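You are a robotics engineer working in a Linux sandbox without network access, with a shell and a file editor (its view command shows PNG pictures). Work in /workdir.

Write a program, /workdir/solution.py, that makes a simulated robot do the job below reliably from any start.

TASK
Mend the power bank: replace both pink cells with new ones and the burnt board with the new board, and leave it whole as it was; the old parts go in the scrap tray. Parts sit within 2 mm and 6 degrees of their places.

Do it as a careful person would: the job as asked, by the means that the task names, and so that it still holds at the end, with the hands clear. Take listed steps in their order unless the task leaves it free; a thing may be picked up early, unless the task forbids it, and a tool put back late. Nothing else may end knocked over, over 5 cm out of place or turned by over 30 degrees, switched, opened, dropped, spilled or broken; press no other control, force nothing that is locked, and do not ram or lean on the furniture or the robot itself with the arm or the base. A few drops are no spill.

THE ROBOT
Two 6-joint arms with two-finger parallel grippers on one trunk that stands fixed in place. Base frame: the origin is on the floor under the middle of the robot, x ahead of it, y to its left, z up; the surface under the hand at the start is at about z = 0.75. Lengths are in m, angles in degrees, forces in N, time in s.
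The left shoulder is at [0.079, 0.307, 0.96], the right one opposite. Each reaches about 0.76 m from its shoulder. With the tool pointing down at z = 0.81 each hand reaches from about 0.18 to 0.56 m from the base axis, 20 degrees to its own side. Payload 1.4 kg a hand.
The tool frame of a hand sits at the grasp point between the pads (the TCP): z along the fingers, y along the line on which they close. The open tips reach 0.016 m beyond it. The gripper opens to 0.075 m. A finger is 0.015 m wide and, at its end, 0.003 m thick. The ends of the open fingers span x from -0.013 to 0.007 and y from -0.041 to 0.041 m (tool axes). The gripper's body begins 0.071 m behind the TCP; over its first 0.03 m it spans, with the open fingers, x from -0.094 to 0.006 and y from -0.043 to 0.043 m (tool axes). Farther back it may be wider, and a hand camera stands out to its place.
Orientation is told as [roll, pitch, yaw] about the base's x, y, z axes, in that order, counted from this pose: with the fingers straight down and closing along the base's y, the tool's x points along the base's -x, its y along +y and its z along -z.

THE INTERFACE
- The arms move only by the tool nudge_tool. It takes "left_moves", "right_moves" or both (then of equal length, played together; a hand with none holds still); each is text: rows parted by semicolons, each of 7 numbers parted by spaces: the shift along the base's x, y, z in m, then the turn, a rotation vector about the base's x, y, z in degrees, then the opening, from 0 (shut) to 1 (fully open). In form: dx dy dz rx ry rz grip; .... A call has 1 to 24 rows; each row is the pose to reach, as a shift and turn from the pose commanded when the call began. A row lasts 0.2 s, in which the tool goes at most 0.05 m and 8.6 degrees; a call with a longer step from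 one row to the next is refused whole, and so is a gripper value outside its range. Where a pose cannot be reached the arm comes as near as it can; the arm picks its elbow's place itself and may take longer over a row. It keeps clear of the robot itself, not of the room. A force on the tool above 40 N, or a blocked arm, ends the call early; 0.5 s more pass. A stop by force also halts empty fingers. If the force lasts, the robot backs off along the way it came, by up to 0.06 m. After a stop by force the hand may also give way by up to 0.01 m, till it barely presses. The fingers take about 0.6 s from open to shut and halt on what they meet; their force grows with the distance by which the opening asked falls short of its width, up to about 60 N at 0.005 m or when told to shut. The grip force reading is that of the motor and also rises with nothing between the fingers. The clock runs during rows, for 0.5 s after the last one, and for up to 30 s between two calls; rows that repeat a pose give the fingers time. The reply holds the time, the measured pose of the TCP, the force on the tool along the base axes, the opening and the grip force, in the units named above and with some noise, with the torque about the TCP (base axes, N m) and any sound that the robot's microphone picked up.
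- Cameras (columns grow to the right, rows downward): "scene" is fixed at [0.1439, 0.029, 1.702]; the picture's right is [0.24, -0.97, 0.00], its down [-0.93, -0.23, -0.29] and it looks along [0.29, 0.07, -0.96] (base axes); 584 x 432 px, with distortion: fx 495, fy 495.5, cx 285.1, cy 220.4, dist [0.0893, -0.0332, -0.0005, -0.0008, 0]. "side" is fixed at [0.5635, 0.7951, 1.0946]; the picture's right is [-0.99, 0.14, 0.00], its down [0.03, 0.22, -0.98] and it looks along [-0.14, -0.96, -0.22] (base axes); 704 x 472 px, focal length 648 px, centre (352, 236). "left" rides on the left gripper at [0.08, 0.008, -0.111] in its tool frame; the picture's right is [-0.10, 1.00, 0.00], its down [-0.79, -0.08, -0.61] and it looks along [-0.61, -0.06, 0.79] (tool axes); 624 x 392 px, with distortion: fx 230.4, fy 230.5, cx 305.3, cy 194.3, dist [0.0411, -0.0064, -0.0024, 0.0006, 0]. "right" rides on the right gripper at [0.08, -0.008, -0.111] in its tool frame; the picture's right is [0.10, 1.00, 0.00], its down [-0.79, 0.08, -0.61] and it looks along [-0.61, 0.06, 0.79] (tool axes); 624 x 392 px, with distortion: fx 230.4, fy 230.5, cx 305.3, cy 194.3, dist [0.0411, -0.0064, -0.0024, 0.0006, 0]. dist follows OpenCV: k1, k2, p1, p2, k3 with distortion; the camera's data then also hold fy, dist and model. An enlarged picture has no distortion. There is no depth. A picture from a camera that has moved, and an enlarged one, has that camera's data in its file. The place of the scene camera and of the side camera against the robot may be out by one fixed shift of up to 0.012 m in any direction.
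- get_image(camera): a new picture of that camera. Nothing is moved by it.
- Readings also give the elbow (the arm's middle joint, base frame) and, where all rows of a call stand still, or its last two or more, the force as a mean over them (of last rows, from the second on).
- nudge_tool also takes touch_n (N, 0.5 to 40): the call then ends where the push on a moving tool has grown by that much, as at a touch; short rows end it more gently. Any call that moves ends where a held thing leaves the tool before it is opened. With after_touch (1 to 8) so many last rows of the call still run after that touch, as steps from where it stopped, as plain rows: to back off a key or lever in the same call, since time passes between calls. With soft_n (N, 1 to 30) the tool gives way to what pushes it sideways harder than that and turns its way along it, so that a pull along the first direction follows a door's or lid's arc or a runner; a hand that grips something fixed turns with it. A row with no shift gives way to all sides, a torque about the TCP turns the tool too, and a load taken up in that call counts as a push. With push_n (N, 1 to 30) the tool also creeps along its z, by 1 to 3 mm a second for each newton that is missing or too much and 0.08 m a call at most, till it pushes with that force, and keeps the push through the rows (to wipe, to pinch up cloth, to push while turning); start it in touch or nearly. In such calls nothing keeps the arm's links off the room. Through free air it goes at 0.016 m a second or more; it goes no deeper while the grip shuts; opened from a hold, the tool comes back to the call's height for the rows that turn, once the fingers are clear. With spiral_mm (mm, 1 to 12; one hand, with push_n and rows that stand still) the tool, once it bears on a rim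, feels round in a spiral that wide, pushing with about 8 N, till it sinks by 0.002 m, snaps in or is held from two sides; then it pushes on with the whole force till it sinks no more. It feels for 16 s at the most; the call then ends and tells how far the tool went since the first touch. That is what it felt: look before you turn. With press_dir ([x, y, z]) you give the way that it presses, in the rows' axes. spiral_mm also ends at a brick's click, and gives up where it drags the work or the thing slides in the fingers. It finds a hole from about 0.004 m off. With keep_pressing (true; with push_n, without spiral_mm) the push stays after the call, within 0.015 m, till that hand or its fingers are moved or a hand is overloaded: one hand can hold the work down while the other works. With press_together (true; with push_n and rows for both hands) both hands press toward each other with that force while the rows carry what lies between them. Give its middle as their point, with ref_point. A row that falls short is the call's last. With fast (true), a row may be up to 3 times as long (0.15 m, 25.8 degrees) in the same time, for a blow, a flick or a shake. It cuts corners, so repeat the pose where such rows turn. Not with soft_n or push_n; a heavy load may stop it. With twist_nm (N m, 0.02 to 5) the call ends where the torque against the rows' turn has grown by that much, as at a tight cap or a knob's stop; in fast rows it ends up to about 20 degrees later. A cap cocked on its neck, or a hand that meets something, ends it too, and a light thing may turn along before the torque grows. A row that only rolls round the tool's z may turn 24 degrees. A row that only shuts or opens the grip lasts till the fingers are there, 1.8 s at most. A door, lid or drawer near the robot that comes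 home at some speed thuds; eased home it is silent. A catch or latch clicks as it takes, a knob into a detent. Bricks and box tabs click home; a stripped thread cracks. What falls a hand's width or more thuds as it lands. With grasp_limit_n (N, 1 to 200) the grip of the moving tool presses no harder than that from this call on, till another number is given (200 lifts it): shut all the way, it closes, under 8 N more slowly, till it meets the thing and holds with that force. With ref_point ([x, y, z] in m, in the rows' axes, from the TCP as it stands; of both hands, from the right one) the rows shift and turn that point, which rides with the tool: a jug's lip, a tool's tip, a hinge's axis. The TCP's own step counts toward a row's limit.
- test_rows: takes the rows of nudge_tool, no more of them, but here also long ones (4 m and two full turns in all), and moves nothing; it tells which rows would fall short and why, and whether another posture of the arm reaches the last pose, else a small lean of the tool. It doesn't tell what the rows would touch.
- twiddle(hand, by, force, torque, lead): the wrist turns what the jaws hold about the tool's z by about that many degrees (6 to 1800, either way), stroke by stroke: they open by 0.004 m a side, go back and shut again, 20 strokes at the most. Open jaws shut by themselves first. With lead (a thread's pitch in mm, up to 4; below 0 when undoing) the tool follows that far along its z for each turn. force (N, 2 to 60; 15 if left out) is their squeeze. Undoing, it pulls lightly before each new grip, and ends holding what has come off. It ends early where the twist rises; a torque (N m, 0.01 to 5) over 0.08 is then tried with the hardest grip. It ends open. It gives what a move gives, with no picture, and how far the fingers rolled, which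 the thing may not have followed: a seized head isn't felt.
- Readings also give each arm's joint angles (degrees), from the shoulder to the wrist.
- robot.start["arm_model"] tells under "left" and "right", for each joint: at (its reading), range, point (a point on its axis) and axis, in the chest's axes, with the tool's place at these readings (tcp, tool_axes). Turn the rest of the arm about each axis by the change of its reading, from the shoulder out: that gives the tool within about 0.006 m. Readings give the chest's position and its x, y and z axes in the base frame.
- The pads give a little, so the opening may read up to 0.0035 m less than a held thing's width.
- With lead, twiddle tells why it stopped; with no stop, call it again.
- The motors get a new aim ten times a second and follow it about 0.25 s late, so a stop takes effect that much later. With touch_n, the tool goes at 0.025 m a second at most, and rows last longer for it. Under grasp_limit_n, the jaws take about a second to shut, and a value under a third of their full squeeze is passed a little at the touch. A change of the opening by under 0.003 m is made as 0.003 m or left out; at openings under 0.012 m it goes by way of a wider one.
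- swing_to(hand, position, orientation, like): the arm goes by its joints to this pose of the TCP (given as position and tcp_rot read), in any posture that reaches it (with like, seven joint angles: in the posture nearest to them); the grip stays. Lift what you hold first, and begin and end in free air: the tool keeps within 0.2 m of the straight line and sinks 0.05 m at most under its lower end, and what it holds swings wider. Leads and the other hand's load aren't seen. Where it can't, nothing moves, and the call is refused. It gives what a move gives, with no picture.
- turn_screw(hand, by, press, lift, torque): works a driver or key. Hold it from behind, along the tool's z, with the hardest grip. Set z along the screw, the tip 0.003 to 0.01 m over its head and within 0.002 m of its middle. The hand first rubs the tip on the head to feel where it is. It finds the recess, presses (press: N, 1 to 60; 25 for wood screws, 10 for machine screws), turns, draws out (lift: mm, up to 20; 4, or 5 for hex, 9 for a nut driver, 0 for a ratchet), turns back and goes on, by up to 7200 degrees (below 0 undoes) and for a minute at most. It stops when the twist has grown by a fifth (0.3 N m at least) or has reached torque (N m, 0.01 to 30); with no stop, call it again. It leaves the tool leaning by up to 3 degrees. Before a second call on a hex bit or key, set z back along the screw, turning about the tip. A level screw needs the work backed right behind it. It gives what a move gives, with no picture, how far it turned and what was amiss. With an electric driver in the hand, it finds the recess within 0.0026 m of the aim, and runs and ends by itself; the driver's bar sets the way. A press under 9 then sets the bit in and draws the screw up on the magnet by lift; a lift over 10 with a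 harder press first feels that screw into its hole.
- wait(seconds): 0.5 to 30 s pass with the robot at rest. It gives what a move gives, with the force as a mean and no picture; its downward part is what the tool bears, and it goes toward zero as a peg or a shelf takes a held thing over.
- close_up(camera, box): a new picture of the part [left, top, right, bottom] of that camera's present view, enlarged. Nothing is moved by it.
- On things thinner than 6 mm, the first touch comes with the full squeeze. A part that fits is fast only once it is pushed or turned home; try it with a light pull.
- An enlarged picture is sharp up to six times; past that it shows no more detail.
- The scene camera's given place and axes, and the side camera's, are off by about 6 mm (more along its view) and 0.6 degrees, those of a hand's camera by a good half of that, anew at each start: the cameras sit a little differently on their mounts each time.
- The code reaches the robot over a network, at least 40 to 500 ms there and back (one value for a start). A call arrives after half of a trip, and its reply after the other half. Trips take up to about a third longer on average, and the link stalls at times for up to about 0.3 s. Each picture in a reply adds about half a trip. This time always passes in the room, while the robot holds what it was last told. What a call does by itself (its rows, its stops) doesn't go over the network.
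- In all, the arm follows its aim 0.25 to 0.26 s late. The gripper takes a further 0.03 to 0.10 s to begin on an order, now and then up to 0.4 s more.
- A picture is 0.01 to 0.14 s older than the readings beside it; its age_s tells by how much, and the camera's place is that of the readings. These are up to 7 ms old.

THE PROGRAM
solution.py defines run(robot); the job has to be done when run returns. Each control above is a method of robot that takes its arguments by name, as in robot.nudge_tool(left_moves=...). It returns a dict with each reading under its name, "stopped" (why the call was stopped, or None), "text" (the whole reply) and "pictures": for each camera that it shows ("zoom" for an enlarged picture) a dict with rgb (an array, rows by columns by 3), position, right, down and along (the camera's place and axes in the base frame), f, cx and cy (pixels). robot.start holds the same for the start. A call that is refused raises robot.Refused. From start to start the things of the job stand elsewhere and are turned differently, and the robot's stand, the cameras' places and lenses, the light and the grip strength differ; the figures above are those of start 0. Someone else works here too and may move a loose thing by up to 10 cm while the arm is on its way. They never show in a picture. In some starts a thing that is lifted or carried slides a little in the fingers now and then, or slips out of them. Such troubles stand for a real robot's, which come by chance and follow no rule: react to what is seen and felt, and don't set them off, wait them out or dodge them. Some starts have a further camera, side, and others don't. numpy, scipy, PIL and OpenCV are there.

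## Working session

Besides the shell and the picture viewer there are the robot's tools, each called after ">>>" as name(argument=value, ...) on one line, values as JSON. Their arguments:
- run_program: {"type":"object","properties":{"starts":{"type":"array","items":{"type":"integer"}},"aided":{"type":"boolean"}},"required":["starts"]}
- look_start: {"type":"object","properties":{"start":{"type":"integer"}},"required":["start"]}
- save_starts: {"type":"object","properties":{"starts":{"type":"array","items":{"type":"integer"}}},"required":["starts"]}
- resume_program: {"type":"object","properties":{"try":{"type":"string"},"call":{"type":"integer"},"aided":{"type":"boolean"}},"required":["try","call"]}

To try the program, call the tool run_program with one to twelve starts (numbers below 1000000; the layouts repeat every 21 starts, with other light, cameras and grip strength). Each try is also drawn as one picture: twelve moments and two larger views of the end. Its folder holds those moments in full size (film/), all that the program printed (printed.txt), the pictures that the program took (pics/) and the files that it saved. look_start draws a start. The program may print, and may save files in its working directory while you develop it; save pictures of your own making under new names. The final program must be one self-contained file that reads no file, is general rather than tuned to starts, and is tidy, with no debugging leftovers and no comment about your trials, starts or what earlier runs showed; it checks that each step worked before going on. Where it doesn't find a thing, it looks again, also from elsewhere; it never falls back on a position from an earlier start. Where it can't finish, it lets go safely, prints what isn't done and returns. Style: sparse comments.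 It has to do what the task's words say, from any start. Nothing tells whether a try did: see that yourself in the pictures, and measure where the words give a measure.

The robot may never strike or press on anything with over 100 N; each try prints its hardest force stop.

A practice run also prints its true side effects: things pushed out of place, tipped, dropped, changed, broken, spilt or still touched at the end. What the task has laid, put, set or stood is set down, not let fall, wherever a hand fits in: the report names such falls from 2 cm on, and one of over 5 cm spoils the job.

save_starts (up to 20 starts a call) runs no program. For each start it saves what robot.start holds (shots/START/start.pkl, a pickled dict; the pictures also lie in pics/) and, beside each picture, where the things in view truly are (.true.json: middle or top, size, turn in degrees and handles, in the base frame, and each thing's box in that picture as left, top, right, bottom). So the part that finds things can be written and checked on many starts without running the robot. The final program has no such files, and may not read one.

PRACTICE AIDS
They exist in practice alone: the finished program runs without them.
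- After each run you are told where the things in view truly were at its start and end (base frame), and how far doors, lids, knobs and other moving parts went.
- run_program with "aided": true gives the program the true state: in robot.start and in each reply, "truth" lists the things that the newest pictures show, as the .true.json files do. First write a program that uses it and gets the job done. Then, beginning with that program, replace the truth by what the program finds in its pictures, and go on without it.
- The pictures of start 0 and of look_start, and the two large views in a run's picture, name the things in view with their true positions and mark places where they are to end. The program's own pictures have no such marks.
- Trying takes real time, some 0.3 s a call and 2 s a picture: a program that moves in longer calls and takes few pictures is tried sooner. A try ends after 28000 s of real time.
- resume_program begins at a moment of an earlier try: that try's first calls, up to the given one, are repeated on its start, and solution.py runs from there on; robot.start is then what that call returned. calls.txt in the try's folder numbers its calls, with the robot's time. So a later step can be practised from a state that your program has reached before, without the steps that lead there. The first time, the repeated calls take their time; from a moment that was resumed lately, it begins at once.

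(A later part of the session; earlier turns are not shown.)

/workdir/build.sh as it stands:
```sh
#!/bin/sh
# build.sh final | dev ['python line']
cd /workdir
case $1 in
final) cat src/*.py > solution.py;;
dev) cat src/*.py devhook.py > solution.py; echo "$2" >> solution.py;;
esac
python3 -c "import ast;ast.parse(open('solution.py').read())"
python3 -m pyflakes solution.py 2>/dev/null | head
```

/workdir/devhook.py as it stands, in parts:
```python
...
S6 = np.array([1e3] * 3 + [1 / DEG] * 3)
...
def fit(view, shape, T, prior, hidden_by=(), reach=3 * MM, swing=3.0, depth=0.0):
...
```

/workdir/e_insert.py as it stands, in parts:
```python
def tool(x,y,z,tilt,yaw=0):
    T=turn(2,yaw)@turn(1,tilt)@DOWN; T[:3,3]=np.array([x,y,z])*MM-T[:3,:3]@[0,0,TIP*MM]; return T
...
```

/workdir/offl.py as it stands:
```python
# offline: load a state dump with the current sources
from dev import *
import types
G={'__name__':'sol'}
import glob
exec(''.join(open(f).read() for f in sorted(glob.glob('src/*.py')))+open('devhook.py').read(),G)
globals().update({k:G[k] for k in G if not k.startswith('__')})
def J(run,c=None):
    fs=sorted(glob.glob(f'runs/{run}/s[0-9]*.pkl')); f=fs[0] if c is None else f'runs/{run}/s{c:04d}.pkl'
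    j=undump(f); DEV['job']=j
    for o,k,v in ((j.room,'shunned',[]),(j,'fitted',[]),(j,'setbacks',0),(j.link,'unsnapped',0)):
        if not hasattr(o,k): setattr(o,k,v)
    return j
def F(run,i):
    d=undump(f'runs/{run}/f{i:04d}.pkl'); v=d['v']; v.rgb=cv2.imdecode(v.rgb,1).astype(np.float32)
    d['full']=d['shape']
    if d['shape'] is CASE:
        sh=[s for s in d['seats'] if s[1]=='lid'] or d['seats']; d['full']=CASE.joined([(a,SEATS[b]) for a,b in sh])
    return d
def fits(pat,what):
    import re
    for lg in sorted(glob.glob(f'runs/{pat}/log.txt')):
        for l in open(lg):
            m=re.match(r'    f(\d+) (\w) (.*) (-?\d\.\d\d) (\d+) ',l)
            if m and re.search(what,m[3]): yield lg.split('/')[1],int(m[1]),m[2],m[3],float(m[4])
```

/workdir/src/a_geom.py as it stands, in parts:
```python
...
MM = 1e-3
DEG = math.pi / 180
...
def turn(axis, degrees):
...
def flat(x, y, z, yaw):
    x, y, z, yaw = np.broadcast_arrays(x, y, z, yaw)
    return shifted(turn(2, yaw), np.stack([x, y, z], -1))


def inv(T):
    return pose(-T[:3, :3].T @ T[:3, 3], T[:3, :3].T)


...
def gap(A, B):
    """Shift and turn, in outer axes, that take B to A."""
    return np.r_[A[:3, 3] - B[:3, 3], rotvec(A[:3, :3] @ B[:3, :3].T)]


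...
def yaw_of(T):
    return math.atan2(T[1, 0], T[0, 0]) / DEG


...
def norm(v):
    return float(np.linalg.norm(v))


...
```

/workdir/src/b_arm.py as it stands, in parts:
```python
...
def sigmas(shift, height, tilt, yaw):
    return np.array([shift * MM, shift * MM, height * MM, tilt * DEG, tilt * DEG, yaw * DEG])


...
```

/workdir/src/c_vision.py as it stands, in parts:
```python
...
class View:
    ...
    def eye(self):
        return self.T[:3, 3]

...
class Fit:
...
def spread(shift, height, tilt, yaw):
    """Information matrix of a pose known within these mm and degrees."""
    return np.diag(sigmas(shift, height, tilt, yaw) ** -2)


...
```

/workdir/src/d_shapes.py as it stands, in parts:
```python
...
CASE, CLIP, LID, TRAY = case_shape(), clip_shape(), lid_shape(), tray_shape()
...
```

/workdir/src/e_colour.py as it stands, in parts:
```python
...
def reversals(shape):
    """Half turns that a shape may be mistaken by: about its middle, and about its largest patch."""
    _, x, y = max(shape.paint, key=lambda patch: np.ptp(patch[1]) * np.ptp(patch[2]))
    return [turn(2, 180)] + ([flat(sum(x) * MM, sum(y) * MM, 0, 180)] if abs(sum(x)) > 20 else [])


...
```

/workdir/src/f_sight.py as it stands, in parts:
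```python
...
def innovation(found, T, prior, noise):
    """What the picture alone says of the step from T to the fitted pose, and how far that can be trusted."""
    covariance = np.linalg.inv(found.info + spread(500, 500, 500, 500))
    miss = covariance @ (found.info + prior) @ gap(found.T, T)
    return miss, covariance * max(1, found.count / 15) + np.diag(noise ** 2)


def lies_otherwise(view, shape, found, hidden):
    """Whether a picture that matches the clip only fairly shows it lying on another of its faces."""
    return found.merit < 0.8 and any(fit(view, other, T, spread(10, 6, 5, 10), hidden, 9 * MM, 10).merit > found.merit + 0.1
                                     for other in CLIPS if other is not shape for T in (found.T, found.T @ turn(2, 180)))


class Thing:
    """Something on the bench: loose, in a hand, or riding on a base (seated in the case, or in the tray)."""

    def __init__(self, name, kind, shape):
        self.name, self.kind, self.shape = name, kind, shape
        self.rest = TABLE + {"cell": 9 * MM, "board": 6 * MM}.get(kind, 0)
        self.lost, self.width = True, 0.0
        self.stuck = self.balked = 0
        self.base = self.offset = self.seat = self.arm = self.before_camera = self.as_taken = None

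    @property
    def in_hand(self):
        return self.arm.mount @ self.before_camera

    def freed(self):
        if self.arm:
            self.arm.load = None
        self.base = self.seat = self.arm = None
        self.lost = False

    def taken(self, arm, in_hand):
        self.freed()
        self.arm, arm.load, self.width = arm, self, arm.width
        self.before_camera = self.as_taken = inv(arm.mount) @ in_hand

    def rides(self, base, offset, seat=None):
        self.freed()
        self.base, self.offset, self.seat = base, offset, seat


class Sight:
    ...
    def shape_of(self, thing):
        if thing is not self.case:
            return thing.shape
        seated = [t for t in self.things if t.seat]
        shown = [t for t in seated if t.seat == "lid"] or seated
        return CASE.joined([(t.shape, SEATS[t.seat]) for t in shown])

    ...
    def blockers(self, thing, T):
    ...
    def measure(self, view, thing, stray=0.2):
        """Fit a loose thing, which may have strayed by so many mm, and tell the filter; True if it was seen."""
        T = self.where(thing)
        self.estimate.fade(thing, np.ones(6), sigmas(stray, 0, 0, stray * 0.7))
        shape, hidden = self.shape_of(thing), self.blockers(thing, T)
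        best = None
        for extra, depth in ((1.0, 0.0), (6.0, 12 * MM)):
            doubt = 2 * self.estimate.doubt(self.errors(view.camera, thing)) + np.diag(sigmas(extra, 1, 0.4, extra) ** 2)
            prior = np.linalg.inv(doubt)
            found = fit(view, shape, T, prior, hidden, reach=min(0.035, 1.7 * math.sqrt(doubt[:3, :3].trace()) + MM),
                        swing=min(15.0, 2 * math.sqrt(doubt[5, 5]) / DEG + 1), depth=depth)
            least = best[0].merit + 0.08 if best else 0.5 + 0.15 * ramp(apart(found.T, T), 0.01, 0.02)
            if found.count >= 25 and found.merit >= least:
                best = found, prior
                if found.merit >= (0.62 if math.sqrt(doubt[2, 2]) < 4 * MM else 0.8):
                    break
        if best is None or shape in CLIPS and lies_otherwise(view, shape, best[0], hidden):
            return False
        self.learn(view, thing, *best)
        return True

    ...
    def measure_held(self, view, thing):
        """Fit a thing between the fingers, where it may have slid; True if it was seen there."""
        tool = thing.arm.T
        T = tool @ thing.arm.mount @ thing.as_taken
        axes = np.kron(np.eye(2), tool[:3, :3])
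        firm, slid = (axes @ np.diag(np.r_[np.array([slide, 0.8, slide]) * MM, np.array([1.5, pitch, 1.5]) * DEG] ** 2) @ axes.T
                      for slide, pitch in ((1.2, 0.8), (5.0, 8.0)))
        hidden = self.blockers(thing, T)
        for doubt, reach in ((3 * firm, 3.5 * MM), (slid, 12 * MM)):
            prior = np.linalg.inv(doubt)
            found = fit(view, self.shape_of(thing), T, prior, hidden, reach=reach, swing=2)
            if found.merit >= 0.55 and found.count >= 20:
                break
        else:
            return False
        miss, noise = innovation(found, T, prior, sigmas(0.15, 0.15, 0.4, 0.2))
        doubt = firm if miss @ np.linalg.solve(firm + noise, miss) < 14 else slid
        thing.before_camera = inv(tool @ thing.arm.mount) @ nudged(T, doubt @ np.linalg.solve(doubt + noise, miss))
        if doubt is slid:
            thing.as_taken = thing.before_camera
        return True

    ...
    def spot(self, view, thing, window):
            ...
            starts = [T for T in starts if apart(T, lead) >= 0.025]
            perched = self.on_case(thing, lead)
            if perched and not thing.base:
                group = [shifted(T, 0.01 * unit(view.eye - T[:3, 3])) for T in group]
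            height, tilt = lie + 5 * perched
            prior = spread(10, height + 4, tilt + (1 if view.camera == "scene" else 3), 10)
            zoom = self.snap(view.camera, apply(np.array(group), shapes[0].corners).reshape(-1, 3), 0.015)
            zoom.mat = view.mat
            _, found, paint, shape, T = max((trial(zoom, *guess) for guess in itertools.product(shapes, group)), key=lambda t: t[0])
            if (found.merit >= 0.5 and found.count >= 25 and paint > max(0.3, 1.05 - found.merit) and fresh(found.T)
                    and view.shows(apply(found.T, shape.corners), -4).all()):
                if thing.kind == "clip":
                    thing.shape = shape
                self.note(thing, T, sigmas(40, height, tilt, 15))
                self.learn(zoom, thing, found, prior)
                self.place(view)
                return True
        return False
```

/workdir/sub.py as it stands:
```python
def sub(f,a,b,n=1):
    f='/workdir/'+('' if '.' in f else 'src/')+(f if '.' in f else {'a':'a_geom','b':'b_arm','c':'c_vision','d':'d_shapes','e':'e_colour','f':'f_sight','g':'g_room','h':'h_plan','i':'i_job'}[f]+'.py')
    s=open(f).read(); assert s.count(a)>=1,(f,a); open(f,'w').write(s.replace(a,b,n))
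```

View /workdir/v/a.png

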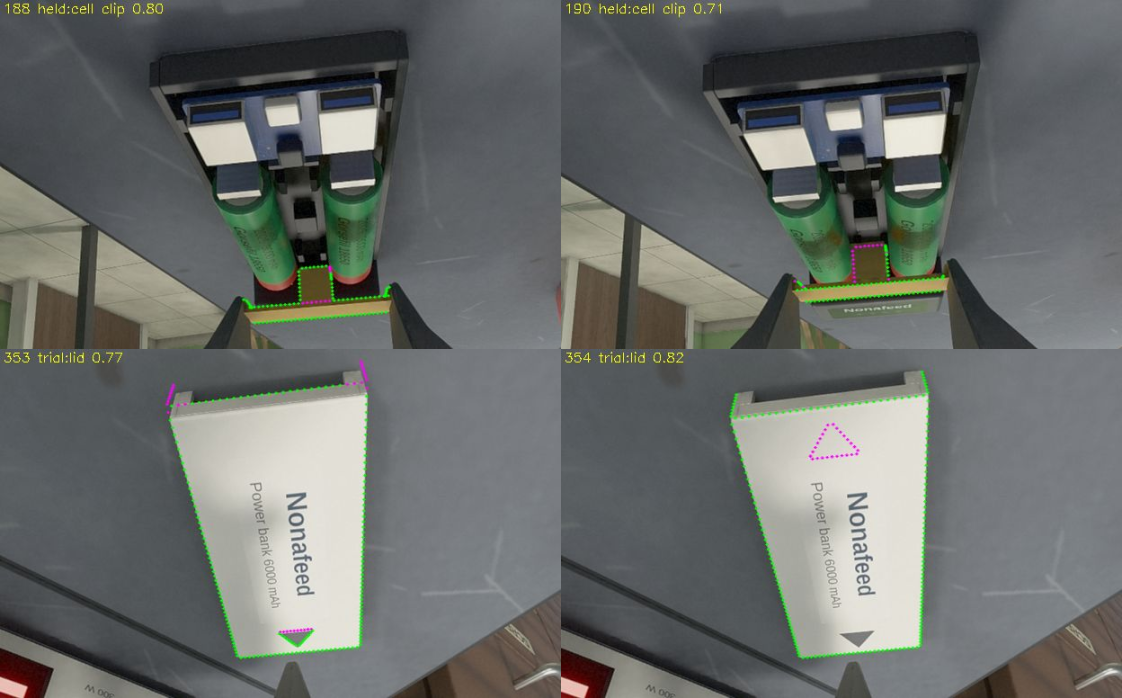

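```bash
cd /workdir && cat > t24.py <<'EOF'
from offl import *
import glob,re
rows=[]
for lg in sorted(glob.glob('runs/04[67]*/log.txt')+glob.glob('runs/05[0248]*/log.txt')):
    for l in open(lg):
        m=re.match(r'    f(\d+) (\w) held:(.*) (-?\d\.\d\d) (\d+) \[(.*)\]',l)
        if m and float(m[4])>=0.55 and int(m[5])>=20:
            v=np.array(m[6].split(),float)
            if (np.linalg.norm(v[3:])>2.8 or np.linalg.norm(v[:3])>3.5) and not ('134' in lg and int(m[1])>360): rows.append((lg.split('/')[1],int(m[1]),m[3],float(m[4]),v))
print(len(rows))
for run,i,name,merit,v in rows:
    try: d=F(run,i)
    except Exception as e: print(run,i,'missing'); continue
    # tight on turn only
    pr=d['prior'].copy()
    cov=np.linalg.inv(pr); cov[3:,3:]=np.eye(3)*(0.3*DEG)**2
    r=fit(d['v'],d['full'],d['T0'],np.linalg.inv(cov),d['h'],reach=3.5*MM,swing=2)
    print(run,i,name,'%.2f'%merit,v,'| tight %.2f'%r.merit,np.round(gap(r.T,d['T0'])*S6,1))
EOF
python3 t24.py 2>&1 | cut -c1-170
```

```text
51
046_start44 90 pink cell 0.69 [ 1.1 -3.5  0.1  1.5  0.4 -0.3] | tight 0.65 [ 1.5 -5.7 -1.2  0.4  0.1  0. ]
046_start46 105 new cell 0.88 [-0.8  4.2 -0.8 -0.4 -0.1 -0.9] | tight 0.88 [-0.9  4.4 -1.  -0.2 -0.  -0.8]
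046_start46 106 new cell 0.84 [ 0.7 -4.4 -0.9  0.5  0.1 -0.6] | tight 0.85 [ 0.8 -4.9 -1.4  0.1  0.  -0.4]
046_start46 108 new cell 0.86 [ 0.1 -4.7 -0.8  0.4  0.  -0.6] | tight 0.86 [ 0.2 -5.1 -1.1  0.1  0.  -0.4]
046_start46 110 new cell 0.86 [ 0.4 -4.1 -0.3  0.6  0.1 -0.6] | tight 0.86 [ 0.5 -4.6 -0.8  0.1  0.  -0.5]
046_start46 112 new cell 0.85 [ 0.9 -4.5 -1.2  0.7  0.1 -0.6] | tight 0.85 [ 1.  -5.  -1.6  0.2  0.  -0.4]
046_start50 141 burnt board 0.56 [ 0.1 -2.2  0.9  4.2  0.5 -0.3] | tight 0.51 [ 0.2 -2.5  1.4  0.  -0.  -0. ]
046_start50 179 cell clip 0.79 [-0.  -0.3 -0.1  3.2 -2.3  1.1] | tight 0.72 [-0.2 -0.3  0.1 -0.  -0.1  0. ]
046_start51 54 pink cell 0.71 [ 0.4 -3.6  0.6  1.3 -0.1 -0.6] | tight 0.66 [ 0.2 -5.2 -0.1  0.6 -0.  -0.3]
046_start51 90 pink cell 0.63 [ 0.2 -4.  -0.7  1.5 -0.1 -0.4] | tight 0.62 [ 0.4 -0.2 -0.4  0.1 -0.   0. ]
046_start52 161 burnt board 0.58 [ 2.3  4.4 -1.9 -7.7  6.2  1.5] | tight 0.52 [ 0.1 -1.   1.4 -0.1 -0.1  0.1]
046_start52 241 cell clip 0.81 [-1.1 -1.7  0.1 -1.4 -0.4  2.7] | tight 0.76 [-1.5  0.1  1.1 -0.3  0.6  0.4]
046_start53 53 pink cell 0.63 [-0.5 -5.7 -0.6  1.2 -0.  -0.5] | tight 0.55 [-0.2 -0.6 -0.2 -0.1  0.  -0.1]
046_start53 55 pink cell 0.68 [-0.7 -4.5  0.3  1.5 -0.1 -0.4] | tight 0.65 [-0.8 -6.4 -0.3  0.7 -0.  -0.3]
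046_start59 123 new cell 0.81 [-0.1 -0.4 -2.2  1.7  0.5 -3. ] | tight 0.37 [ 0.5  0.7 -1.3 -0.1 -0.1 -0.5]
046_start59 124 new cell 0.68 [ 1.5  0.2 -3.  -0.3  0.5 -2.8] | tight 0.43 [-0.1  0.5 -2.3 -0.   0.  -0.2]
046_start59 126 new cell 0.65 [ 1.8 -0.3 -2.6 -0.3  0.5 -3.4] | tight 0.39 [-0.4  0.1 -1.7  0.  -0.  -0.2]
046_start59 128 new cell 0.64 [ 1.  -0.2 -2.4 -0.5  0.9 -3. ] | tight 0.43 [ 0.2  0.8 -1.9  0.  -0.  -0.3]
046_start59 130 new cell 0.65 [ 1.  -0.3 -2.3 -0.5  0.9 -3. ] | tight 0.39 [ 0.4  0.9 -1.8  0.  -0.  -0.2]
047_start101 77 new cell 0.70 [ 2.9  2.6  0.6 -0.   0.1  0.7] | tight 0.70 [ 2.3  2.1  0.8 -0.1  0.1  0.5]
047_start68 203 lid 0.89 [-1.6 -3.1 -1.   0.2 -0.1 -0.1] | tight 0.89 [-1.6 -3.1 -1.   0.1 -0.  -0.1]
047_start80 68 new cell 0.70 [ 1.9  1.1 -3.  -0.1  0.1 -1.8] | tight 0.58 [ 1.1  1.2 -2.7 -0.1  0.1 -0.6]
047_start80 70 new cell 0.69 [ 1.9  0.7 -3.  -0.1  0.1 -1.8] | tight 0.59 [ 1.6  1.  -2.9 -0.1  0.1 -0.8]
047_start80 74 new cell 0.78 [ 2.1  1.1 -2.6 -0.  -0.  -1.8] | tight 0.72 [ 2.1  1.3 -2.6  0.  -0.  -1.3]
047_start80 123 burnt board 0.67 [-0.7  0.8  0.1  2.4 -1.6  1.4] | tight 0.67 [-0.1  0.9 -0.7  0.2  0.2 -0.1]
047_start81 206 cell clip 0.83 [-1.3 -0.5  0.1 -3.4  3.3 -0.1] | tight 0.58 [-1.  -0.2  0.1 -0.1 -0.  -0.1]
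050_start105 194 new board 0.77 [-2.2 -1.6  0.5  1.1 -1.5  2.3] | tight 0.72 [-2.1 -1.6  0.2 -0.6 -0.5  0.9]
050_start111 67 new cell 0.86 [-1.6 -3.3  1.3  0.5 -0.2  0.6] | tight 0.86 [-1.7 -3.6  1.   0.3 -0.1  0.6]
050_start111 68 new cell 0.76 [ 1.8 -3.2  1.6  0.3  0.2  0.6] | tight 0.75 [ 1.9 -3.6  1.2  0.1  0.1  0.4]
050_start111 70 new cell 0.73 [ 1.6 -3.1  1.   0.2  0.1  0.5] | tight 0.73 [ 1.7 -3.3  0.9  0.1  0.   0.4]
050_start111 157 new board 0.67 [-0.2  1.5  1.3  2.1 -1.8  1.2] | tight 0.62 [-0.3  1.   0.7  0.1  0.   0.1]
050_start113 117 pink cell 0.58 [ 2.8 -7.2  0.1  1.8  0.8 -1. ] | tight 0.53 [ 1.2 -3.6 -0.3  0.1  0.  -0.1]
052_start106 229 new board 0.77 [ 0.5 -0.2  0.4 -4.   1.3 -0.3] | tight 0.68 [ 0.6  0.1 -0.1 -0.1 -0.1 -0.1]
052_start106 231 new board 0.72 [ 0.5 -0.1  0.8 -3.5  1.3 -0.5] | tight 0.65 [ 0.6 -0.1  0.  -0.1 -0.1 -0.2]
052_start106 233 new board 0.77 [ 0.4 -0.7  0.9 -4.4  1.6 -0.4] | tight 0.64 [ 0.5 -0.6 -0.  -0.1 -0.1 -0.1]
054_start126 136 burnt board 0.66 [-0.2  0.1 -0.2  0.6  2.6 -1.2] | tight 0.62 [ 0.1  0.1  0.  -0.1  0.4  0.1]
054_start131 95 pink cell 0.59 [-0.1  0.1  2.4  3.7 -2.8 -0.1] | tight 0.41 [-4.8 -5.6 -1.1  0.5 -0.4 -0.5]
058_start134 190 cell clip 0.71 [ 0.4 -1.1 -0.2  5.5 -1.3  0.1] | tight 0.65 [ 0.1 -0.3 -0.4 -0.2 -0.1  0. ]
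058_start134 226 cell clip 0.75 [ 0.1  2.  -0.1 -5.4  0.8  0.2] | tight 0.67 [-0.2  0.7  0.   0.2 -0.1  0.1]
058_start134 228 cell clip 0.76 [-0.3 -2.8 -0.1  5.4 -1.4  1.3] | tight 0.67 [ 0.3 -0.   0.3 -0.1  0.   0.1]
058_start134 339 cell clip 0.79 [ 0.1  0.1 -0.6  4.9 -1.6  0. ] | tight 0.71 [-0.1 -0.3 -0.9 -0.2 -0.3 -0.2]
058_start134 341 cell clip 0.83 [ 0.   0.2 -0.3 -5.5  0.7  0.6] | tight 0.57 [-0.   0.4 -0.1  0.1 -0.   0. ]
058_start136 31 lid 0.92 [ 0.6 -1.2 -2.6 -3.1 -0.6 -0.2] | tight 0.65 [ 1.4 -2.6 -1.6 -0.7  0.1 -0.9]
058_start137 114 burnt board 0.57 [11.4 -2.3 -9.9  1.   3.6  0.8] | tight 0.57 [-1.7  0.1 -2.2 -0.2 -0.   0. ]
058_start138 245 lid 0.81 [-0.6 -0.9 -6.9 -1.1  0.5  0.5] | tight 0.81 [-0.6 -0.8 -7.  -0.5  0.5  0.4]
058_start138 256 lid 0.75 [-0.9 -1.6  0.3 -4.4  3.8 -0.1] | tight 0.38 [-4.  -4.2 -0.1 -0.2  0.1 -0.4]
058_start139 152 new board 0.80 [-0.7 -0.4 -0.2 -6.1  0.1 -0.4] | tight 0.62 [-0.7 -0.4 -1.5 -0.1 -0.  -0.1]
058_start139 158 new board 0.71 [ 0.  -0.9  0.3 -3.4  0.  -0.1] | tight 0.61 [ 0.1 -0.8 -0.3 -0.1  0.  -0. ]
058_start139 160 new board 0.72 [ 0.7 -0.6  0.7 -3.5 -1.1  0.7] | tight 0.62 [ 0.5 -0.7 -0.3 -0.1  0.   0. ]
058_start139 162 new board 0.71 [ 0.4 -0.3  1.1 -3.1 -1.2  0.9] | tight 0.62 [ 0.2 -0.4  0.3 -0.1  0.   0.1]
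058_start139 164 new board 0.83 [ 0.1 -0.9  1.1 -5.3 -0.1 -0.1] | tight 0.66 [ 0.  -0.9 -0.2 -0.1 -0.  -0.1]
```

```bash
cd /workdir && cat > p1.py <<'EOF'
from sub import sub
sub('f','''def lies_otherwise(view, shape, found, hidden):
    """Whether a picture that matches the clip only fairly shows it lying on another of its faces."""
    return found.merit < 0.8 and any(fit(view, other, T, spread(10, 6, 5, 10), hidden, 9 * MM, 10).merit > found.merit + 0.1
                                     for other in CLIPS if other is not shape for T in (found.T, found.T @ turn(2, 180)))
''','''def lies_otherwise(view, shape, found, hidden):
    """Whether a picture that matches only fairly shows the lid end for end, or the clip on another of its faces."""
    poses = found.T, found.T @ turn(2, 180)
    if shape is LID:
        rivals, fair, margin = [(LID, poses[1])], 0.86, 0.06
    else:
        rivals, fair, margin = [(other, T) for other in CLIPS if shape in CLIPS and other is not shape for T in poses], 0.8, 0.1
    return found.merit < fair and any(
        fit(view, *rival, spread(10, 6, 5, 10), hidden, 9 * MM, 10).merit > found.merit + margin for rival in rivals)
''')
sub('f','''if best is None or shape in CLIPS and lies_otherwise(''','''if best is None or lies_otherwise(''')
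sub('f','''        firm, slid = (axes @ np.diag(np.r_[np.array([slide, 0.8, slide]) * MM, np.array([1.5, pitch, 1.5]) * DEG] ** 2) @ axes.T
                      for slide, pitch in ((1.2, 0.8), (5.0, 8.0)))
        hidden = self.blockers(thing, T)
        for doubt, reach in ((3 * firm, 3.5 * MM), (slid, 12 * MM)):
            prior = np.linalg.inv(doubt)
            found = fit(view, self.shape_of(thing), T, prior, hidden, reach=reach, swing=2)
            if found.merit >= 0.55 and found.count >= 20:
                break
        else:
            return False
        miss, noise = innovation(found, T, prior, sigmas(0.15, 0.15, 0.4, 0.2))
''','''        firm, slid, unturned = (axes * np.square([slide * MM, 0.8 * MM, slide * MM, 1.5 * DEG, pitch * DEG, 1.5 * DEG]) @ axes.T
                                for slide, pitch in ((1.2, 0.8), (5.0, 8.0), (3.0, 0.2)))

        def trial(doubt, reach):
            prior = np.linalg.inv(doubt)
            found = fit(view, self.shape_of(thing), T, prior, self.blockers(thing, T), reach=reach, swing=2)
            return found.merit * (found.count >= 20), *innovation(found, T, prior, sigmas(0.15, 0.15, 0.4, 0.2))

        merit, miss, noise = trial(3 * firm, 3.5 * MM)
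        if merit < 0.55:
            merit, miss, noise = trial(slid, 12 * MM)
        if merit < 0.55:
            return False
        if abs(miss[3:] @ tool[:3, 1]) > 2.5 * DEG:
            # A turn between the pads is believed only if it matches clearly better than none.
            plain = trial(unturned, 3.5 * MM)
            if plain[0] > merit - 0.1:
                merit, miss, noise = plain
''')
sub('f','''            _, found, paint, shape, T = max((trial(zoom, *guess) for guess in itertools.product(shapes, group)), key=lambda t: t[0])
''','''            trials = [trial(zoom, *guess) for guess in itertools.product(shapes, group)]
            _, found, _, shape, T = max(trials, key=lambda t: t[0])
            level_pose = flat(*found.T[:3, 3], yaw_of(found.T))
            trials += [trial(zoom, shape, level_pose @ F) for F in reversals(shape)]
            _, found, paint, shape, T = max(trials, key=lambda t: t[0])
''')
EOF
python3 p1.py && cat > t25.py <<'EOF'
from offl import *
d=F('058_start134',354)
L=flat(*d['T'][:3,3],yaw_of(d['T']))@turn(2,180)
r=fit(d['v'],LID,L,d['prior'],d['h'],9*MM,10); print(r.merit,r.count)
for i in (356,357,358,359,350,351):
    d=F('058_start134',i)
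    f=fit(d['v'],LID,d['T'],d['prior'],d['h'])
    print(i,f.merit,lies_otherwise(d['v'],LID,f,d['h']))
# false alarms
import re
n=bad=0
for run,i,c,name,m in list(fits('05[04]*','^m:lid'))+list(fits('04[67]*','^m:lid')):
    if 0.5<m<0.86:
        try: d=F(run,i)
        except: continue
        f=Fit(d['T'],merit=m)
        o=fit(d['v'],LID,d['T']@turn(2,180),spread(10,6,5,10),d['h'],9*MM,10).merit
        n+=1
        if o>m: print(run,i,m,round(o,2))
print(n)
EOF
python3 t25.py; grep -n "measure_held\|def trial\|_getframe\|f_back" devhook.py
```

```text
0.9480190548602564 200
356 0.8115078672573309 True
357 0.8134205952272135 True
358 0.8092711116934503 True
359 0.810428987805777 True
350 0.9330674227880624 False
351 0.9024651656945923 False
050_start113 251 0.78 0.82
050_start122 181 0.56 0.77
046_start59 210 0.78 0.82
047_start77 40 0.7 0.78
047_start77 207 0.76 0.82
047_start80 176 0.78 0.82
10
37:    fr = sys._getframe(1)
38:    if fr.f_code.co_name.startswith("<"): fr = fr.f_back
51:    if DEV.get("robot") and sys._getframe(1).f_code.co_name == "learn": L("    surprise", getattr(key, "name", key), sigma * (S6 if isinstance(key, Thing) else 1))
115:    if sys._getframe(1).f_code.co_name == "close_on": L("    fine", gap(self.T, T)[:3] * 1e3, "F %.1f" % self.force[2])
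125:        if "frac" in d: ks = [int(d["frac"] * len(aims))] if sys._getframe(2).f_code.co_name == "go" and len(aims) > 4 else []
198:    fr = sys._getframe(1)
```

```bash
cd /workdir && cat > p1.py <<'EOF'
from sub import sub
s=open('src/f_sight.py').read()
a=s.index('def lies_otherwise'); b=s.index('class Thing')
s=s[:a]+'''def lies_otherwise(view, shape, found, hidden):
    """Whether a picture that matches only fairly shows the lid end for end, or the clip on another of its faces."""
    def refit(other, T, yaw):
        return fit(view, other, T @ turn(2, yaw), spread(10, 6, 5, 10), hidden, 9 * MM, 10)

    if shape is LID and found.merit < 0.86:
        back = refit(LID, found.T, 180)
        return back.merit > max(found.merit, refit(LID, back.T, 180).merit) + 0.06
    return shape in CLIPS and found.merit < 0.8 and any(
        refit(other, found.T, yaw).merit > found.merit + 0.1 for other in CLIPS if other is not shape for yaw in (0, 180))


'''+s[b:]
open('src/f_sight.py','w').write(s)
EOF
python3 p1.py; cat > t25.py <<'EOF'
from offl import *
for run,i in [('058_start134',k) for k in (356,357,358,359,349,350,351)]+[('050_start113',251),('050_start122',181),('046_start59',210),('047_start77',40),('047_start77',207),('047_start80',176)]:
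    d=F(run,i)
    f=fit(d['v'],LID,d['T'],d['prior'],d['h'])
    print(run,i,round(f.merit,2),lies_otherwise(d['v'],LID,f,d['h']))
EOF
python3 t25.py; sed -n 28,50p devhook.py
```

```text
058_start134 356 0.81 True
058_start134 357 0.81 True
058_start134 358 0.81 True
058_start134 359 0.81 True
058_start134 349 0.77 False
058_start134 350 0.93 False
058_start134 351 0.9 False
050_start113 251 0.79 False
050_start122 181 0.64 False
046_start59 210 0.78 False
047_start77 40 0.71 False
047_start77 207 0.76 False
047_start80 176 0.78 False
    def persistent_load(self, k): return DEV.get("robot") if k == "robot" else globals()[k]
def dump(o, f):
    with open(f, "wb") as h: Pick(h).dump(o)
def undump(f): return Unpick(open(f, "rb")).load()
_fit = fit
def fit(view, shape, T, prior, hidden_by=(), reach=3 * MM, swing=3.0, depth=0.0):
    r = _fit(view, shape, T, prior, hidden_by, reach, swing, depth)
    if not DEV.get("robot"): return r
    DEV["n"] += 1
    fr = sys._getframe(1)
    if fr.f_code.co_name.startswith("<"): fr = fr.f_back
    th = fr.f_locals.get("thing"); name = fr.f_code.co_name.replace("measure_", "").replace("measure", "m") + ":" + (th.name if th else "")
    im = dev_draw(view, shape, r.T, hidden_by)
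    cv2.putText(im, "%d %s %.2f" % (DEV["n"], name, r.merit), (3, 14), 0, .5, (0, 255, 255))
    cv2.imwrite("f%04d.jpg" % DEV["n"], im, [1, 80])
    L("    f%d" % DEV["n"], view.camera[0], name, "%.2f" % r.merit, r.count, (gap(r.T, T) * S6).round(1))
    if DEV.get("keep"):
        v = copy.copy(view); v.smooth = {}; v.rgb = cv2.imencode(".png", view.rgb.astype(np.uint8))[1]
        dump(dict(name=name, v=v, T0=T, T=r.T, prior=prior, reach=reach, swing=swing, h=list(hidden_by), shape=th and th.shape,
                  seats=[(t.shape, t.seat) for t in DEV["job"].sight.things if t.seat]), "f%04d.pkl" % DEV["n"])
    return r
_fade = Estimate.fade
def fade(self, key, keep, sigma):
```

```bash
cd /workdir && python3 - <<'EOF'
s=open('devhook.py').read()
s=s.replace('''    th = fr.f_locals.get("thing"); name''','''    if fr.f_back.f_code.co_name == "measure_held": fr = fr.f_back
    th = fr.f_locals.get("thing"); name''')
open('devhook.py','w').write(s)
EOF
ls runs/058_start134/s09*.pkl | head; ./build.sh dev 'DEV["keep"]=1; DEV["resume"]="/workdir/runs/058_start134/s0936.pkl"'; tail -40 devhook.py
```

```text
runs/058_start134/s0914.pkl
runs/058_start134/s0936.pkl
runs/058_start134/s0954.pkl
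runs/058_start134/s0968.pkl
runs/058_start134/s0991.pkl
    for v, _ in job.room.charts: v.smooth = {}
    job.__dict__.pop("survey", None); dump(job, f)
def step(self):
    save_state(self, "s%04d.pkl" % DEV["calls"])
    if DEV.get("until") and DEV["until"](self): return False
    try: return _step(self)
    except Trouble: raise
    except Exception: L(traceback.format_exc()); raise
Job.step = step
def report(job):
    for th in job.sight.things:
        if not th.lost:
            t = true_of(th); T = job.sight.where(th)
            L("AT", th.name, th.seat or "", (T[:3, 3] * 1e3).round(), round(yaw_of(T)), *(("err", (T[:2, 3] - t["centre"][:2]) * 1e3, round(wrap(yaw_of(T) - t["yaw"]))) if t else ()))
    L("BOTTLE", None if job.room.bottle is None else job.room.bottle * 1e3)
    print("troubles", open("log.txt").read().count("!!"), "calls", DEV["calls"], "pics", DEV["pics"], "real %.0f cpu %.0f" % (time.time() - DEV["t0"], time.process_time()))
def run(robot):
    DEV["robot"] = robot; DEV["truth"] = robot.start.get("truth")
    try:
        if DEV.get("resume"):
            job = DEV["job"] = undump(DEV["resume"]); job.link.now.update(robot.start); DEV["calls"] = int(DEV["resume"][-8:-4]); job.survey = lambda: None; job.__dict__.setdefault("pushable", []); job.watched = job.pulled = None; DEV.get("exp", Job.mend)(job)
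        else:
            job = DEV["job"] = Job(robot); job.mend()
    except Exception:
        L(traceback.format_exc()); print(traceback.format_exc()[-400:])
    report(job)
def shot(job, tag):
    for cam in ("left", "right", "scene", "side"):
        try: cv2.imwrite("x_%s_%s.jpg" % (tag, cam), job.link.call("get_image", camera=cam)["pictures"][cam]["rgb"][:, :, ::-1])
        except Exception: pass
_glide = Arm.glide
def glide(self, *a, **k):
    fr = sys._getframe(1)
    try: _glide(self, *a, **k)
    finally:
        if fr.f_code.co_name == "pull_out" and DEV.get("pulls"):
            j = DEV["job"]; h = j.holder
            L("    lift", fr.f_locals.get("lift"), gap(self.T, fr.f_locals["start"]) * S6, "w %.1f" % self.width, "F", self.force,
              "| holder", apply(inv(j.sight.where(j.case)), apply(h.T, (0, 0, 0.016))) * 1e3, "w %.1f" % h.width)
Arm.glide = glide
```

>>> resume_program(try="058_start134", call=936, aided=true)

```text
start 134: the program ran to its end; ended at 1706 s after 236 calls; force stops 0; side effects: none; picture: runs/059_start134/film.png
truly, at the start (base frame, m): power bank case middle [0.383, -0.085, 0.763], turned -144.0 degrees; new board middle [0.375, 0.048, 0.766], turned -90.0 degrees; new green cell middle [0.482, 0.102, 0.759], turned -25.0 degrees; new green cell middle [0.402, 0.265, 0.759], turned 160.0 degrees; white power bank lid middle [0.395, -0.076, 0.768], turned -144.0 degrees; scrap tray top [0.535, -0.17, 0.754], turned -172.0 degrees; white spares tray middle [0.363, 0.088, 0.756], turned -90.0 degrees; red scrap tray middle [0.535, -0.17, 0.765], turned -172.0 degrees; warmer switch middle [0.587, 0.064, 0.783], slid to -0.0 (shut 0.0, open 0.016); blue bottle cap middle [0.638, -0.371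, 1.061], turned -50.0 degrees; large water bottle middle [0.638, -0.371, 0.907], turned -50.0 degrees
truly, at the end (base frame, m): power bank case middle [0.41, -0.085, 0.763], turned -144.0 degrees; new board middle [0.451, -0.055, 0.763], turned -144.0 degrees; new green cell middle [0.42, -0.098, 0.763], turned -144.0 degrees; new green cell middle [0.401, -0.071, 0.763], turned -144.0 degrees; white power bank lid middle [0.421, -0.076, 0.768], turned -144.0 degrees; pink cell middle [0.557, -0.158, 0.763], turned -52.0 degrees; pink cell middle [0.547, -0.211, 0.763], turned 8.0 degrees; burnt board middle [0.524, -0.169, 0.758], turned 8.0 degrees; scrap tray top [0.536, -0.17, 0.754], turned -172.0 degrees; blue bottle cap middle [0.638, -0.371, 1.061], turned -50.0 degrees; antistatic brush middle [0.518, 0.499, 0.804], turned -86.0 degrees; large water bottle middle [0.638, -0.371, 0.907], turned -50.0 degrees; clear beaker middle [0.595, 0.405, 0.853], turned -90.0 degrees
truly, parts that move: warmer switch slides from 0 (shut) to 16 (open) mm: -0 at the start, -0 to -0 on the way, -0 at the end; batteries drawer slides from 0 (shut) to 340 (open) mm: 0 at the start, 0 to 0 on the way, 0 at the end
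Setback: the power bank is not to be seen
Setback: the power bank cannot be found
Setback: the power bank cannot be found
Setback: something is in the way of the lid
Setback: the lid is not to be seen
The power bank is mended.
troubles 5 calls 1172 pics 99 real 952 cpu 76
```

```bash
cd /workdir && cut -c1-150 runs/059_start134/log.txt | grep -v "^    wait" | head -150
```

```text
FIND c936 lid
    f1 l trial:lid 0.77 169 [-0.9 -1.7 -2.7 1.7 -0.3 4.3]
    f2 l trial:lid 0.82 174 [ 0.7 -0.3 -3.4 0.1 1.1 4.2]
    f3 l trial:lid 0.82 174 [ 0.7 -0.3 -3.4 0.1 1.1 4.2]
    f4 l trial:lid 0.95 200 [ 0. 0. 0. 0.1 1. -0. ]
PICK_UP c938 lid [left cost 4.8 A tilt -0 roll 0/0 last [380. -67.] -99]
  way left cost 0.0 top 81
    f5 l m:lid 0.95 200 [ 0.3 1. -1. -0.3 0.6 0.1]
    f6 l m:lid 0.94 200 [ 0.3 0.2 -0.6 -0.2 0.2 -0. ]
    f7 l m:lid 0.95 200 [ 0.1 -0. -0.7 -0.1 0.2 -0. ]
    f8 l m:lid 0.95 200 [ 0.1 -0.3 -0.3 0. 0.1 -0. ]
  down [ 0.4 -0.7 -1. -0.2 -0.1 0. ] q [ 8. 59. 66. 60. 89. 51.] F [ 0.1 -0.2 0. ]
  grip 0 -> 57.4
    f9 l held:lid 0.88 160 [-0.2 -0.1 0.1 0.1 0.1 -0.1]
PUT_IN c954 lid lid
  way left cost 0.0 top 74
    f10 l held:lid 0.91 166 [ 0. 0.9 0. 0.4 -0.4 -0.1]
    f11 l m:power bank -1.00 0 [0. 0. 0. 0. 0. 0.]
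    f12 l m:power bank -1.00 0 [0. 0. 0. 0. 0. 0.]
  !! c957 the power bank is not to be seen
   TRUE [-9. -6. 44.] yaw 1 tilt 1
RECOVER c957
FIND c957 power bank
    f13 r trial:power bank 0.77 182 [ 4.1 -1.4 9.5 1.1 -0.8 0.7]
    f14 r trial:power bank 0.05 29 [ 7.3 3.5 3. -1.2 -1.7 -1.9]
    f15 r trial:power bank 0.40 188 [ 8.3 6.2 1.6 -0.2 -0.4 0.1]
    f16 r trial:power bank 0.03 45 [ 7.8 1.8 3.5 1.4 -2.8 -0.4]
    f17 r trial:power bank 0.40 189 [ 3.6 7. -6.4 -0.5 -0.5 -0.8]
    f18 r trial:power bank 0.04 55 [-1. 1.1 0.9 0.4 -1.1 -0.6]
    f19 r trial:power bank 0.15 62 [7.4 0.1 4.5 2.3 0.7 1.2]
    f20 r trial:power bank 0.10 80 [10.4 2.9 0.7 -3.9 5. 2.2]
    f21 r trial:power bank 0.05 45 [-2.1 15.4 0.7 -0.5 3.8 7.7]
    f22 r trial:power bank 0.10 84 [ 2.2 2.2 -2. -4.1 5.3 0.8]
    f23 r trial:power bank 0.03 37 [11.2 -1.4 0.6 1.6 1.8 0.1]
    f24 r trial:power bank 0.15 93 [ -7.5 0.9 4.3 3.7 3.3 -10.8]
    f25 r trial:power bank 0.11 40 [ -4.8 1.1 0. -0.4 -0.5 -15.3]
    f26 r trial:power bank -1.00 0 [0. 0. 0. 0. 0. 0.]
    f27 r trial:power bank 0.11 51 [ 1.4 0.1 -1.1 2.6 -0.6 -3.9]
    f28 r trial:power bank 0.01 1 [-1.2 0. -0.1 0. -0.1 -0.4]
    f29 r trial:power bank 0.61 95 [11.2 0.9 10.8 0.3 -5.2 11. ]
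    f30 r trial:power bank 0.32 91 [13.1 -6.3 -1.9 -1.8 -0.8 9.6]
    f31 r trial:power bank 0.03 22 [-9.7 1.7 -0.3 -0.4 -0.6 1.8]
    f32 r trial:power bank 0.49 113 [-0.1 6.5 0.9 -2. -1.7 -1.5]
    f33 r trial:power bank 0.04 19 [10. -1.7 0.5 -0.5 -2.9 -0.7]
    f34 r trial:power bank 0.14 62 [ 5.7 -3.5 10.3 -0.8 -4.2 10.8]
    f35 r trial:power bank 0.08 53 [ 6.5 7.4 2.6 -0.4 -0.4 0.1]
    f36 r trial:power bank 0.03 23 [-6.7 -5.3 -0.6 1. -0.2 12. ]
    f37 r trial:power bank 0.09 51 [ 0.3 8. 0.8 -1.5 2.1 -1.9]
    f38 r trial:power bank 0.03 28 [-15.2 0.7 0.2 0. -2.7 3.2]
    f39 r trial:power bank 0.79 196 [ 6.9 -2.8 9.3 1.1 -1. 0.8]
    f40 r trial:power bank 0.41 168 [12.5 5.8 -6.2 -6.7 -0.7 -2.1]
    f41 r trial:power bank 0.40 183 [11. 4.5 1.6 -0.3 -0.8 0.1]
    f42 r trial:power bank 0.03 40 [10.4 0. 3.5 1. -2.8 -0.6]
    f43 r trial:power bank 0.40 179 [ 3.5 6.7 -6.2 -0.6 -1.1 -0.9]
    f44 r trial:power bank 0.03 40 [-1.1 0.9 0.9 0.1 -1.2 -0.8]
    f45 r trial:power bank 0.15 63 [ 7.3 1.6 4.3 2.3 -0.5 1.4]
    f46 r trial:power bank 0.08 47 [-7.3 -5.8 0.8 0.8 -2.3 -1.8]
    f47 r trial:power bank 0.10 78 [11. 1. -4.3 1.4 6.3 3.8]
    f48 r trial:power bank 0.05 42 [-2.6 10.8 0.9 -0.3 3.8 7.8]
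    f49 r trial:power bank 0.13 75 [14.3 -8.3 -5.2 4.4 -0.2 -1.7]
    f50 r trial:power bank 0.02 30 [12.2 -1.6 0.4 0.8 2. -0.7]
    f51 r trial:power bank 0.69 107 [11.3 1.8 10.6 -0.5 -6.3 11. ]
    f52 r trial:power bank 0.20 54 [ 9.7 6.5 1.5 -2.1 0.4 -0.3]
    f53 r trial:power bank 0.03 22 [ -5.3 -1.1 0.2 0.8 1.1 -11.6]
    f54 r trial:power bank 0.38 51 [ 0.6 6.8 0.7 -2.6 -4.3 -1.6]
    f55 r trial:power bank 0.04 21 [ 9.3 -1.6 0.4 -0.5 -3. -0.7]
    f56 r trial:power bank 0.08 44 [ 7.4 -4.8 2.3 -4.6 0.2 -1.8]
    f57 r trial:power bank 0.08 47 [ 9.5 5.9 0.7 -0.4 0.4 -0.1]
    f58 r trial:power bank 0.04 26 [-0.5 -8.4 -0.6 1.3 -0.2 13.5]
    f59 r trial:power bank 0.11 46 [ 3.6 7.2 4.2 -3.1 -2.1 11.1]
    f60 r trial:power bank 0.03 24 [-8.7 -9.5 0. 0.3 -0. 13.8]
  !! c998 the power bank cannot be found
RECOVER c998
FIND c998 power bank
    f61 s trial:power bank 0.68 57 [-9.1 -0.2 0.9 -0.1 -0.1 1. ]
    f62 s trial:power bank 0.44 52 [-8. 7.8 0.2 -0. 0.7 1. ]
    f63 s trial:power bank -1.00 0 [0. 0. 0. 0. 0. 0.]
    f64 s trial:power bank 0.44 52 [ 1.2 8.2 -0.1 -0. 0.7 -0. ]
    f65 s trial:power bank -1.00 0 [0. 0. 0. 0. 0. 0.]
    f66 r trial:power bank 0.78 184 [ 5. -0.1 7.3 1.8 -0.8 1. ]
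    f67 r trial:power bank 0.40 161 [12.6 7.3 -6.1 -6.9 -0.4 -2.1]
    f68 r trial:power bank 0.40 188 [ 7.6 6.1 2.8 0.1 -0.1 0.2]
    f69 r trial:power bank 0.03 40 [ 7.7 1.7 3.5 1. -2.8 -0.5]
    f70 r trial:power bank 0.40 187 [ 2. 5.6 -3. -0.2 -0.5 -0.9]
    f71 r trial:power bank 0.02 29 [ 8.2 14. -0.2 0.5 1.7 0.7]
    f72 r trial:power bank 0.15 66 [ 7.4 0.3 4.3 2.3 -0.1 1.4]
    f73 r trial:power bank 0.08 46 [-7.7 -3.8 8.3 -1.3 -5.5 7.9]
    f74 r trial:power bank 0.09 62 [ 8.1 4.9 4. -0.4 2.2 0.4]
    f75 r trial:power bank 0.05 41 [-2.2 11.1 0.5 -0.2 3.7 7.8]
    f76 r trial:power bank 0.09 63 [ 5.6 -3.5 0.3 3.5 -4.8 1.5]
    f77 r trial:power bank 0.02 31 [12.6 -1.7 0.5 0.7 1.3 -0.8]
    f78 r trial:power bank 0.59 97 [11.8 1.4 10.1 -0.2 -7.6 11.3]
    f79 r trial:power bank 0.22 68 [11.7 -8.8 0.6 -0.8 -4.5 8.3]
    f80 r trial:power bank 0.03 24 [-9.3 1.8 -1.2 0.3 -1.4 1.6]
    f81 r trial:power bank 0.35 50 [ 0.4 6.3 1. -2.8 -5.5 -2. ]
    f82 r trial:power bank 0.06 27 [ 9.6 7.5 0. -1.1 -3.5 -1.4]
    f83 r trial:power bank 0.08 50 [-1.9 -2.5 2.1 -1.3 1.1 4. ]
    f84 r trial:power bank 0.07 41 [ 9.2 4.6 3.3 -0.3 -2.7 1.1]
    f85 r trial:power bank 0.03 26 [ 6.8 3.7 2.7 -0.7 0.8 -2.1]
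    f86 r trial:power bank 0.07 41 [11.1 -6.1 -2.7 2.1 -0.4 -2.4]
    f87 r trial:power bank 0.03 25 [-9.7 -4.9 -0.2 0.4 -0.1 7.9]
    f88 s trial:power bank 0.76 58 [-9.3 -1.9 1.2 -0.1 -0.6 0.9]
    f89 s trial:power bank 0.43 53 [-8.2 5.9 0.3 -0. 0.9 0.9]
    f90 s trial:power bank -1.00 0 [0. 0. 0. 0. 0. 0.]
    f91 s trial:power bank 0.44 52 [ 1.1 8. -0.2 0. 0.9 0. ]
    f92 s trial:power bank -1.00 0 [0. 0. 0. 0. 0. 0.]
    f93 r trial:power bank 0.76 183 [ 6.5 -0. 9.5 1.1 -0.9 0.8]
    f94 r trial:power bank 0.32 158 [10.1 7.7 0.3 2.8 -0.4 1.3]
    f95 r trial:power bank 0.38 178 [10.4 7.3 2.2 -0.2 -0.2 0.1]
    f96 r trial:power bank 0.03 42 [ 4.2 1.5 1.1 -0.4 -1.5 -0.1]
    f97 r trial:power bank 0.38 178 [ 3. 6.4 -5.1 -0.6 -0.7 -0.8]
    f98 r trial:power bank 0.03 39 [-1. 0.9 0.8 -0. -1.1 -0.8]
    f99 r trial:power bank 0.15 61 [ 7.2 1.6 3.9 2.4 -0.2 1.4]
    f100 r trial:power bank 0.09 48 [-4.7 -0.8 7.4 0.1 -8.6 -8.9]
    f101 r trial:power bank 0.09 76 [ 8.6 0.7 -3.6 1.7 8.2 5.1]
    f102 r trial:power bank 0.04 37 [-3.1 7.2 1.1 0.2 3.6 7.9]
    f103 r trial:power bank 0.10 81 [ 1.4 -1.6 -3.3 3.7 6.5 3.4]
    f104 r trial:power bank 0.02 30 [12.4 -1.8 0.8 0.7 1.2 -0.9]
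    f105 r trial:power bank 0.52 89 [12. 1.8 10.7 -1.8 -9.8 11.2]
    f106 r trial:power bank 0.20 51 [8.7 8.1 3.9 4.3 0.3 1.4]
    f107 r trial:power bank 0.03 23 [ -5.9 -0.7 0.8 0.1 0.8 -10.3]
    f108 r trial:power bank 0.46 70 [ 1.8 6.4 1.6 -6.5 -13.5 -1.7]
    f109 r trial:power bank 0.04 21 [ 7.3 -1.3 0.3 -0.5 -3. -1. ]
    f110 r trial:power bank 0.07 35 [ 9.3 4.3 1.3 1.7 1.9 -5.8]
    f111 r trial:power bank 0.07 48 [ 8.6 5.1 5.8 0.7 -2.9 2.2]
    f112 r trial:power bank 0.04 27 [ 0.1 -8.8 -0.3 1.3 -0.1 12.4]
    f113 r trial:power bank 0.08 36 [10.7 -4.8 -1.1 -0.5 0.3 -4.4]
    f114 r trial:power bank 0.03 23 [ 6.8 5.4 1.1 -0.7 0.4 5.2]
  !! c1038 the power bank cannot be found
RECOVER c1038
LAY_ASIDE c1038 lid
SET_DOWN c1038 lid [400. -60.] 60 
  way left cost 0.0 top 73
  MOVED power bank case [ 6. -5. 0.] c1042-1043
  down [-4.2 -7.6 23.4 -1.8 1.6 0. ] q [40. 57. 63. 62. 88. 99.] F [ 0.9 -0.8 -8.6]
  !! c1043 something is in the way of the lid
RECOVER c1043
LAY_ASIDE c1046 lid
SET_DOWN c1046 lid [400. -60.] -135 
  way left cost 0.0 top 82
  down [-0.6 4.9 23.4 1.5 0.6 0. ] q [ 51. 61. 54. 68. 90. -85.] F [ 1.4 -0. -8.5]
  press 4 [ -7.8 23.4 14.6 1.7 0.3 -35.8] -> [ -7.8 23.4 15.2 1.7 0.2 -35.8] over 16
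  grip 67 -> 67.2
    f115 l m:lid 0.47 83 [10.3 -4.7 9.4 -0.4 0.7 7.1]
    f116 l m:lid 0.48 84 [10.3 -4.6 9.5 -0.2 0.8 7.1]
  !! c1057 the lid is not to be seen
RECOVER c1057
FIND c1057 power bank
    f117 l trial:power bank 0.25 160 [-0.4 -0.7 0.6 -1.3 0.5 2.6]
    f118 l trial:power bank 0.12 58 [ 5.8 6.7 6.4 2.8 -6.8 -4.4]
```

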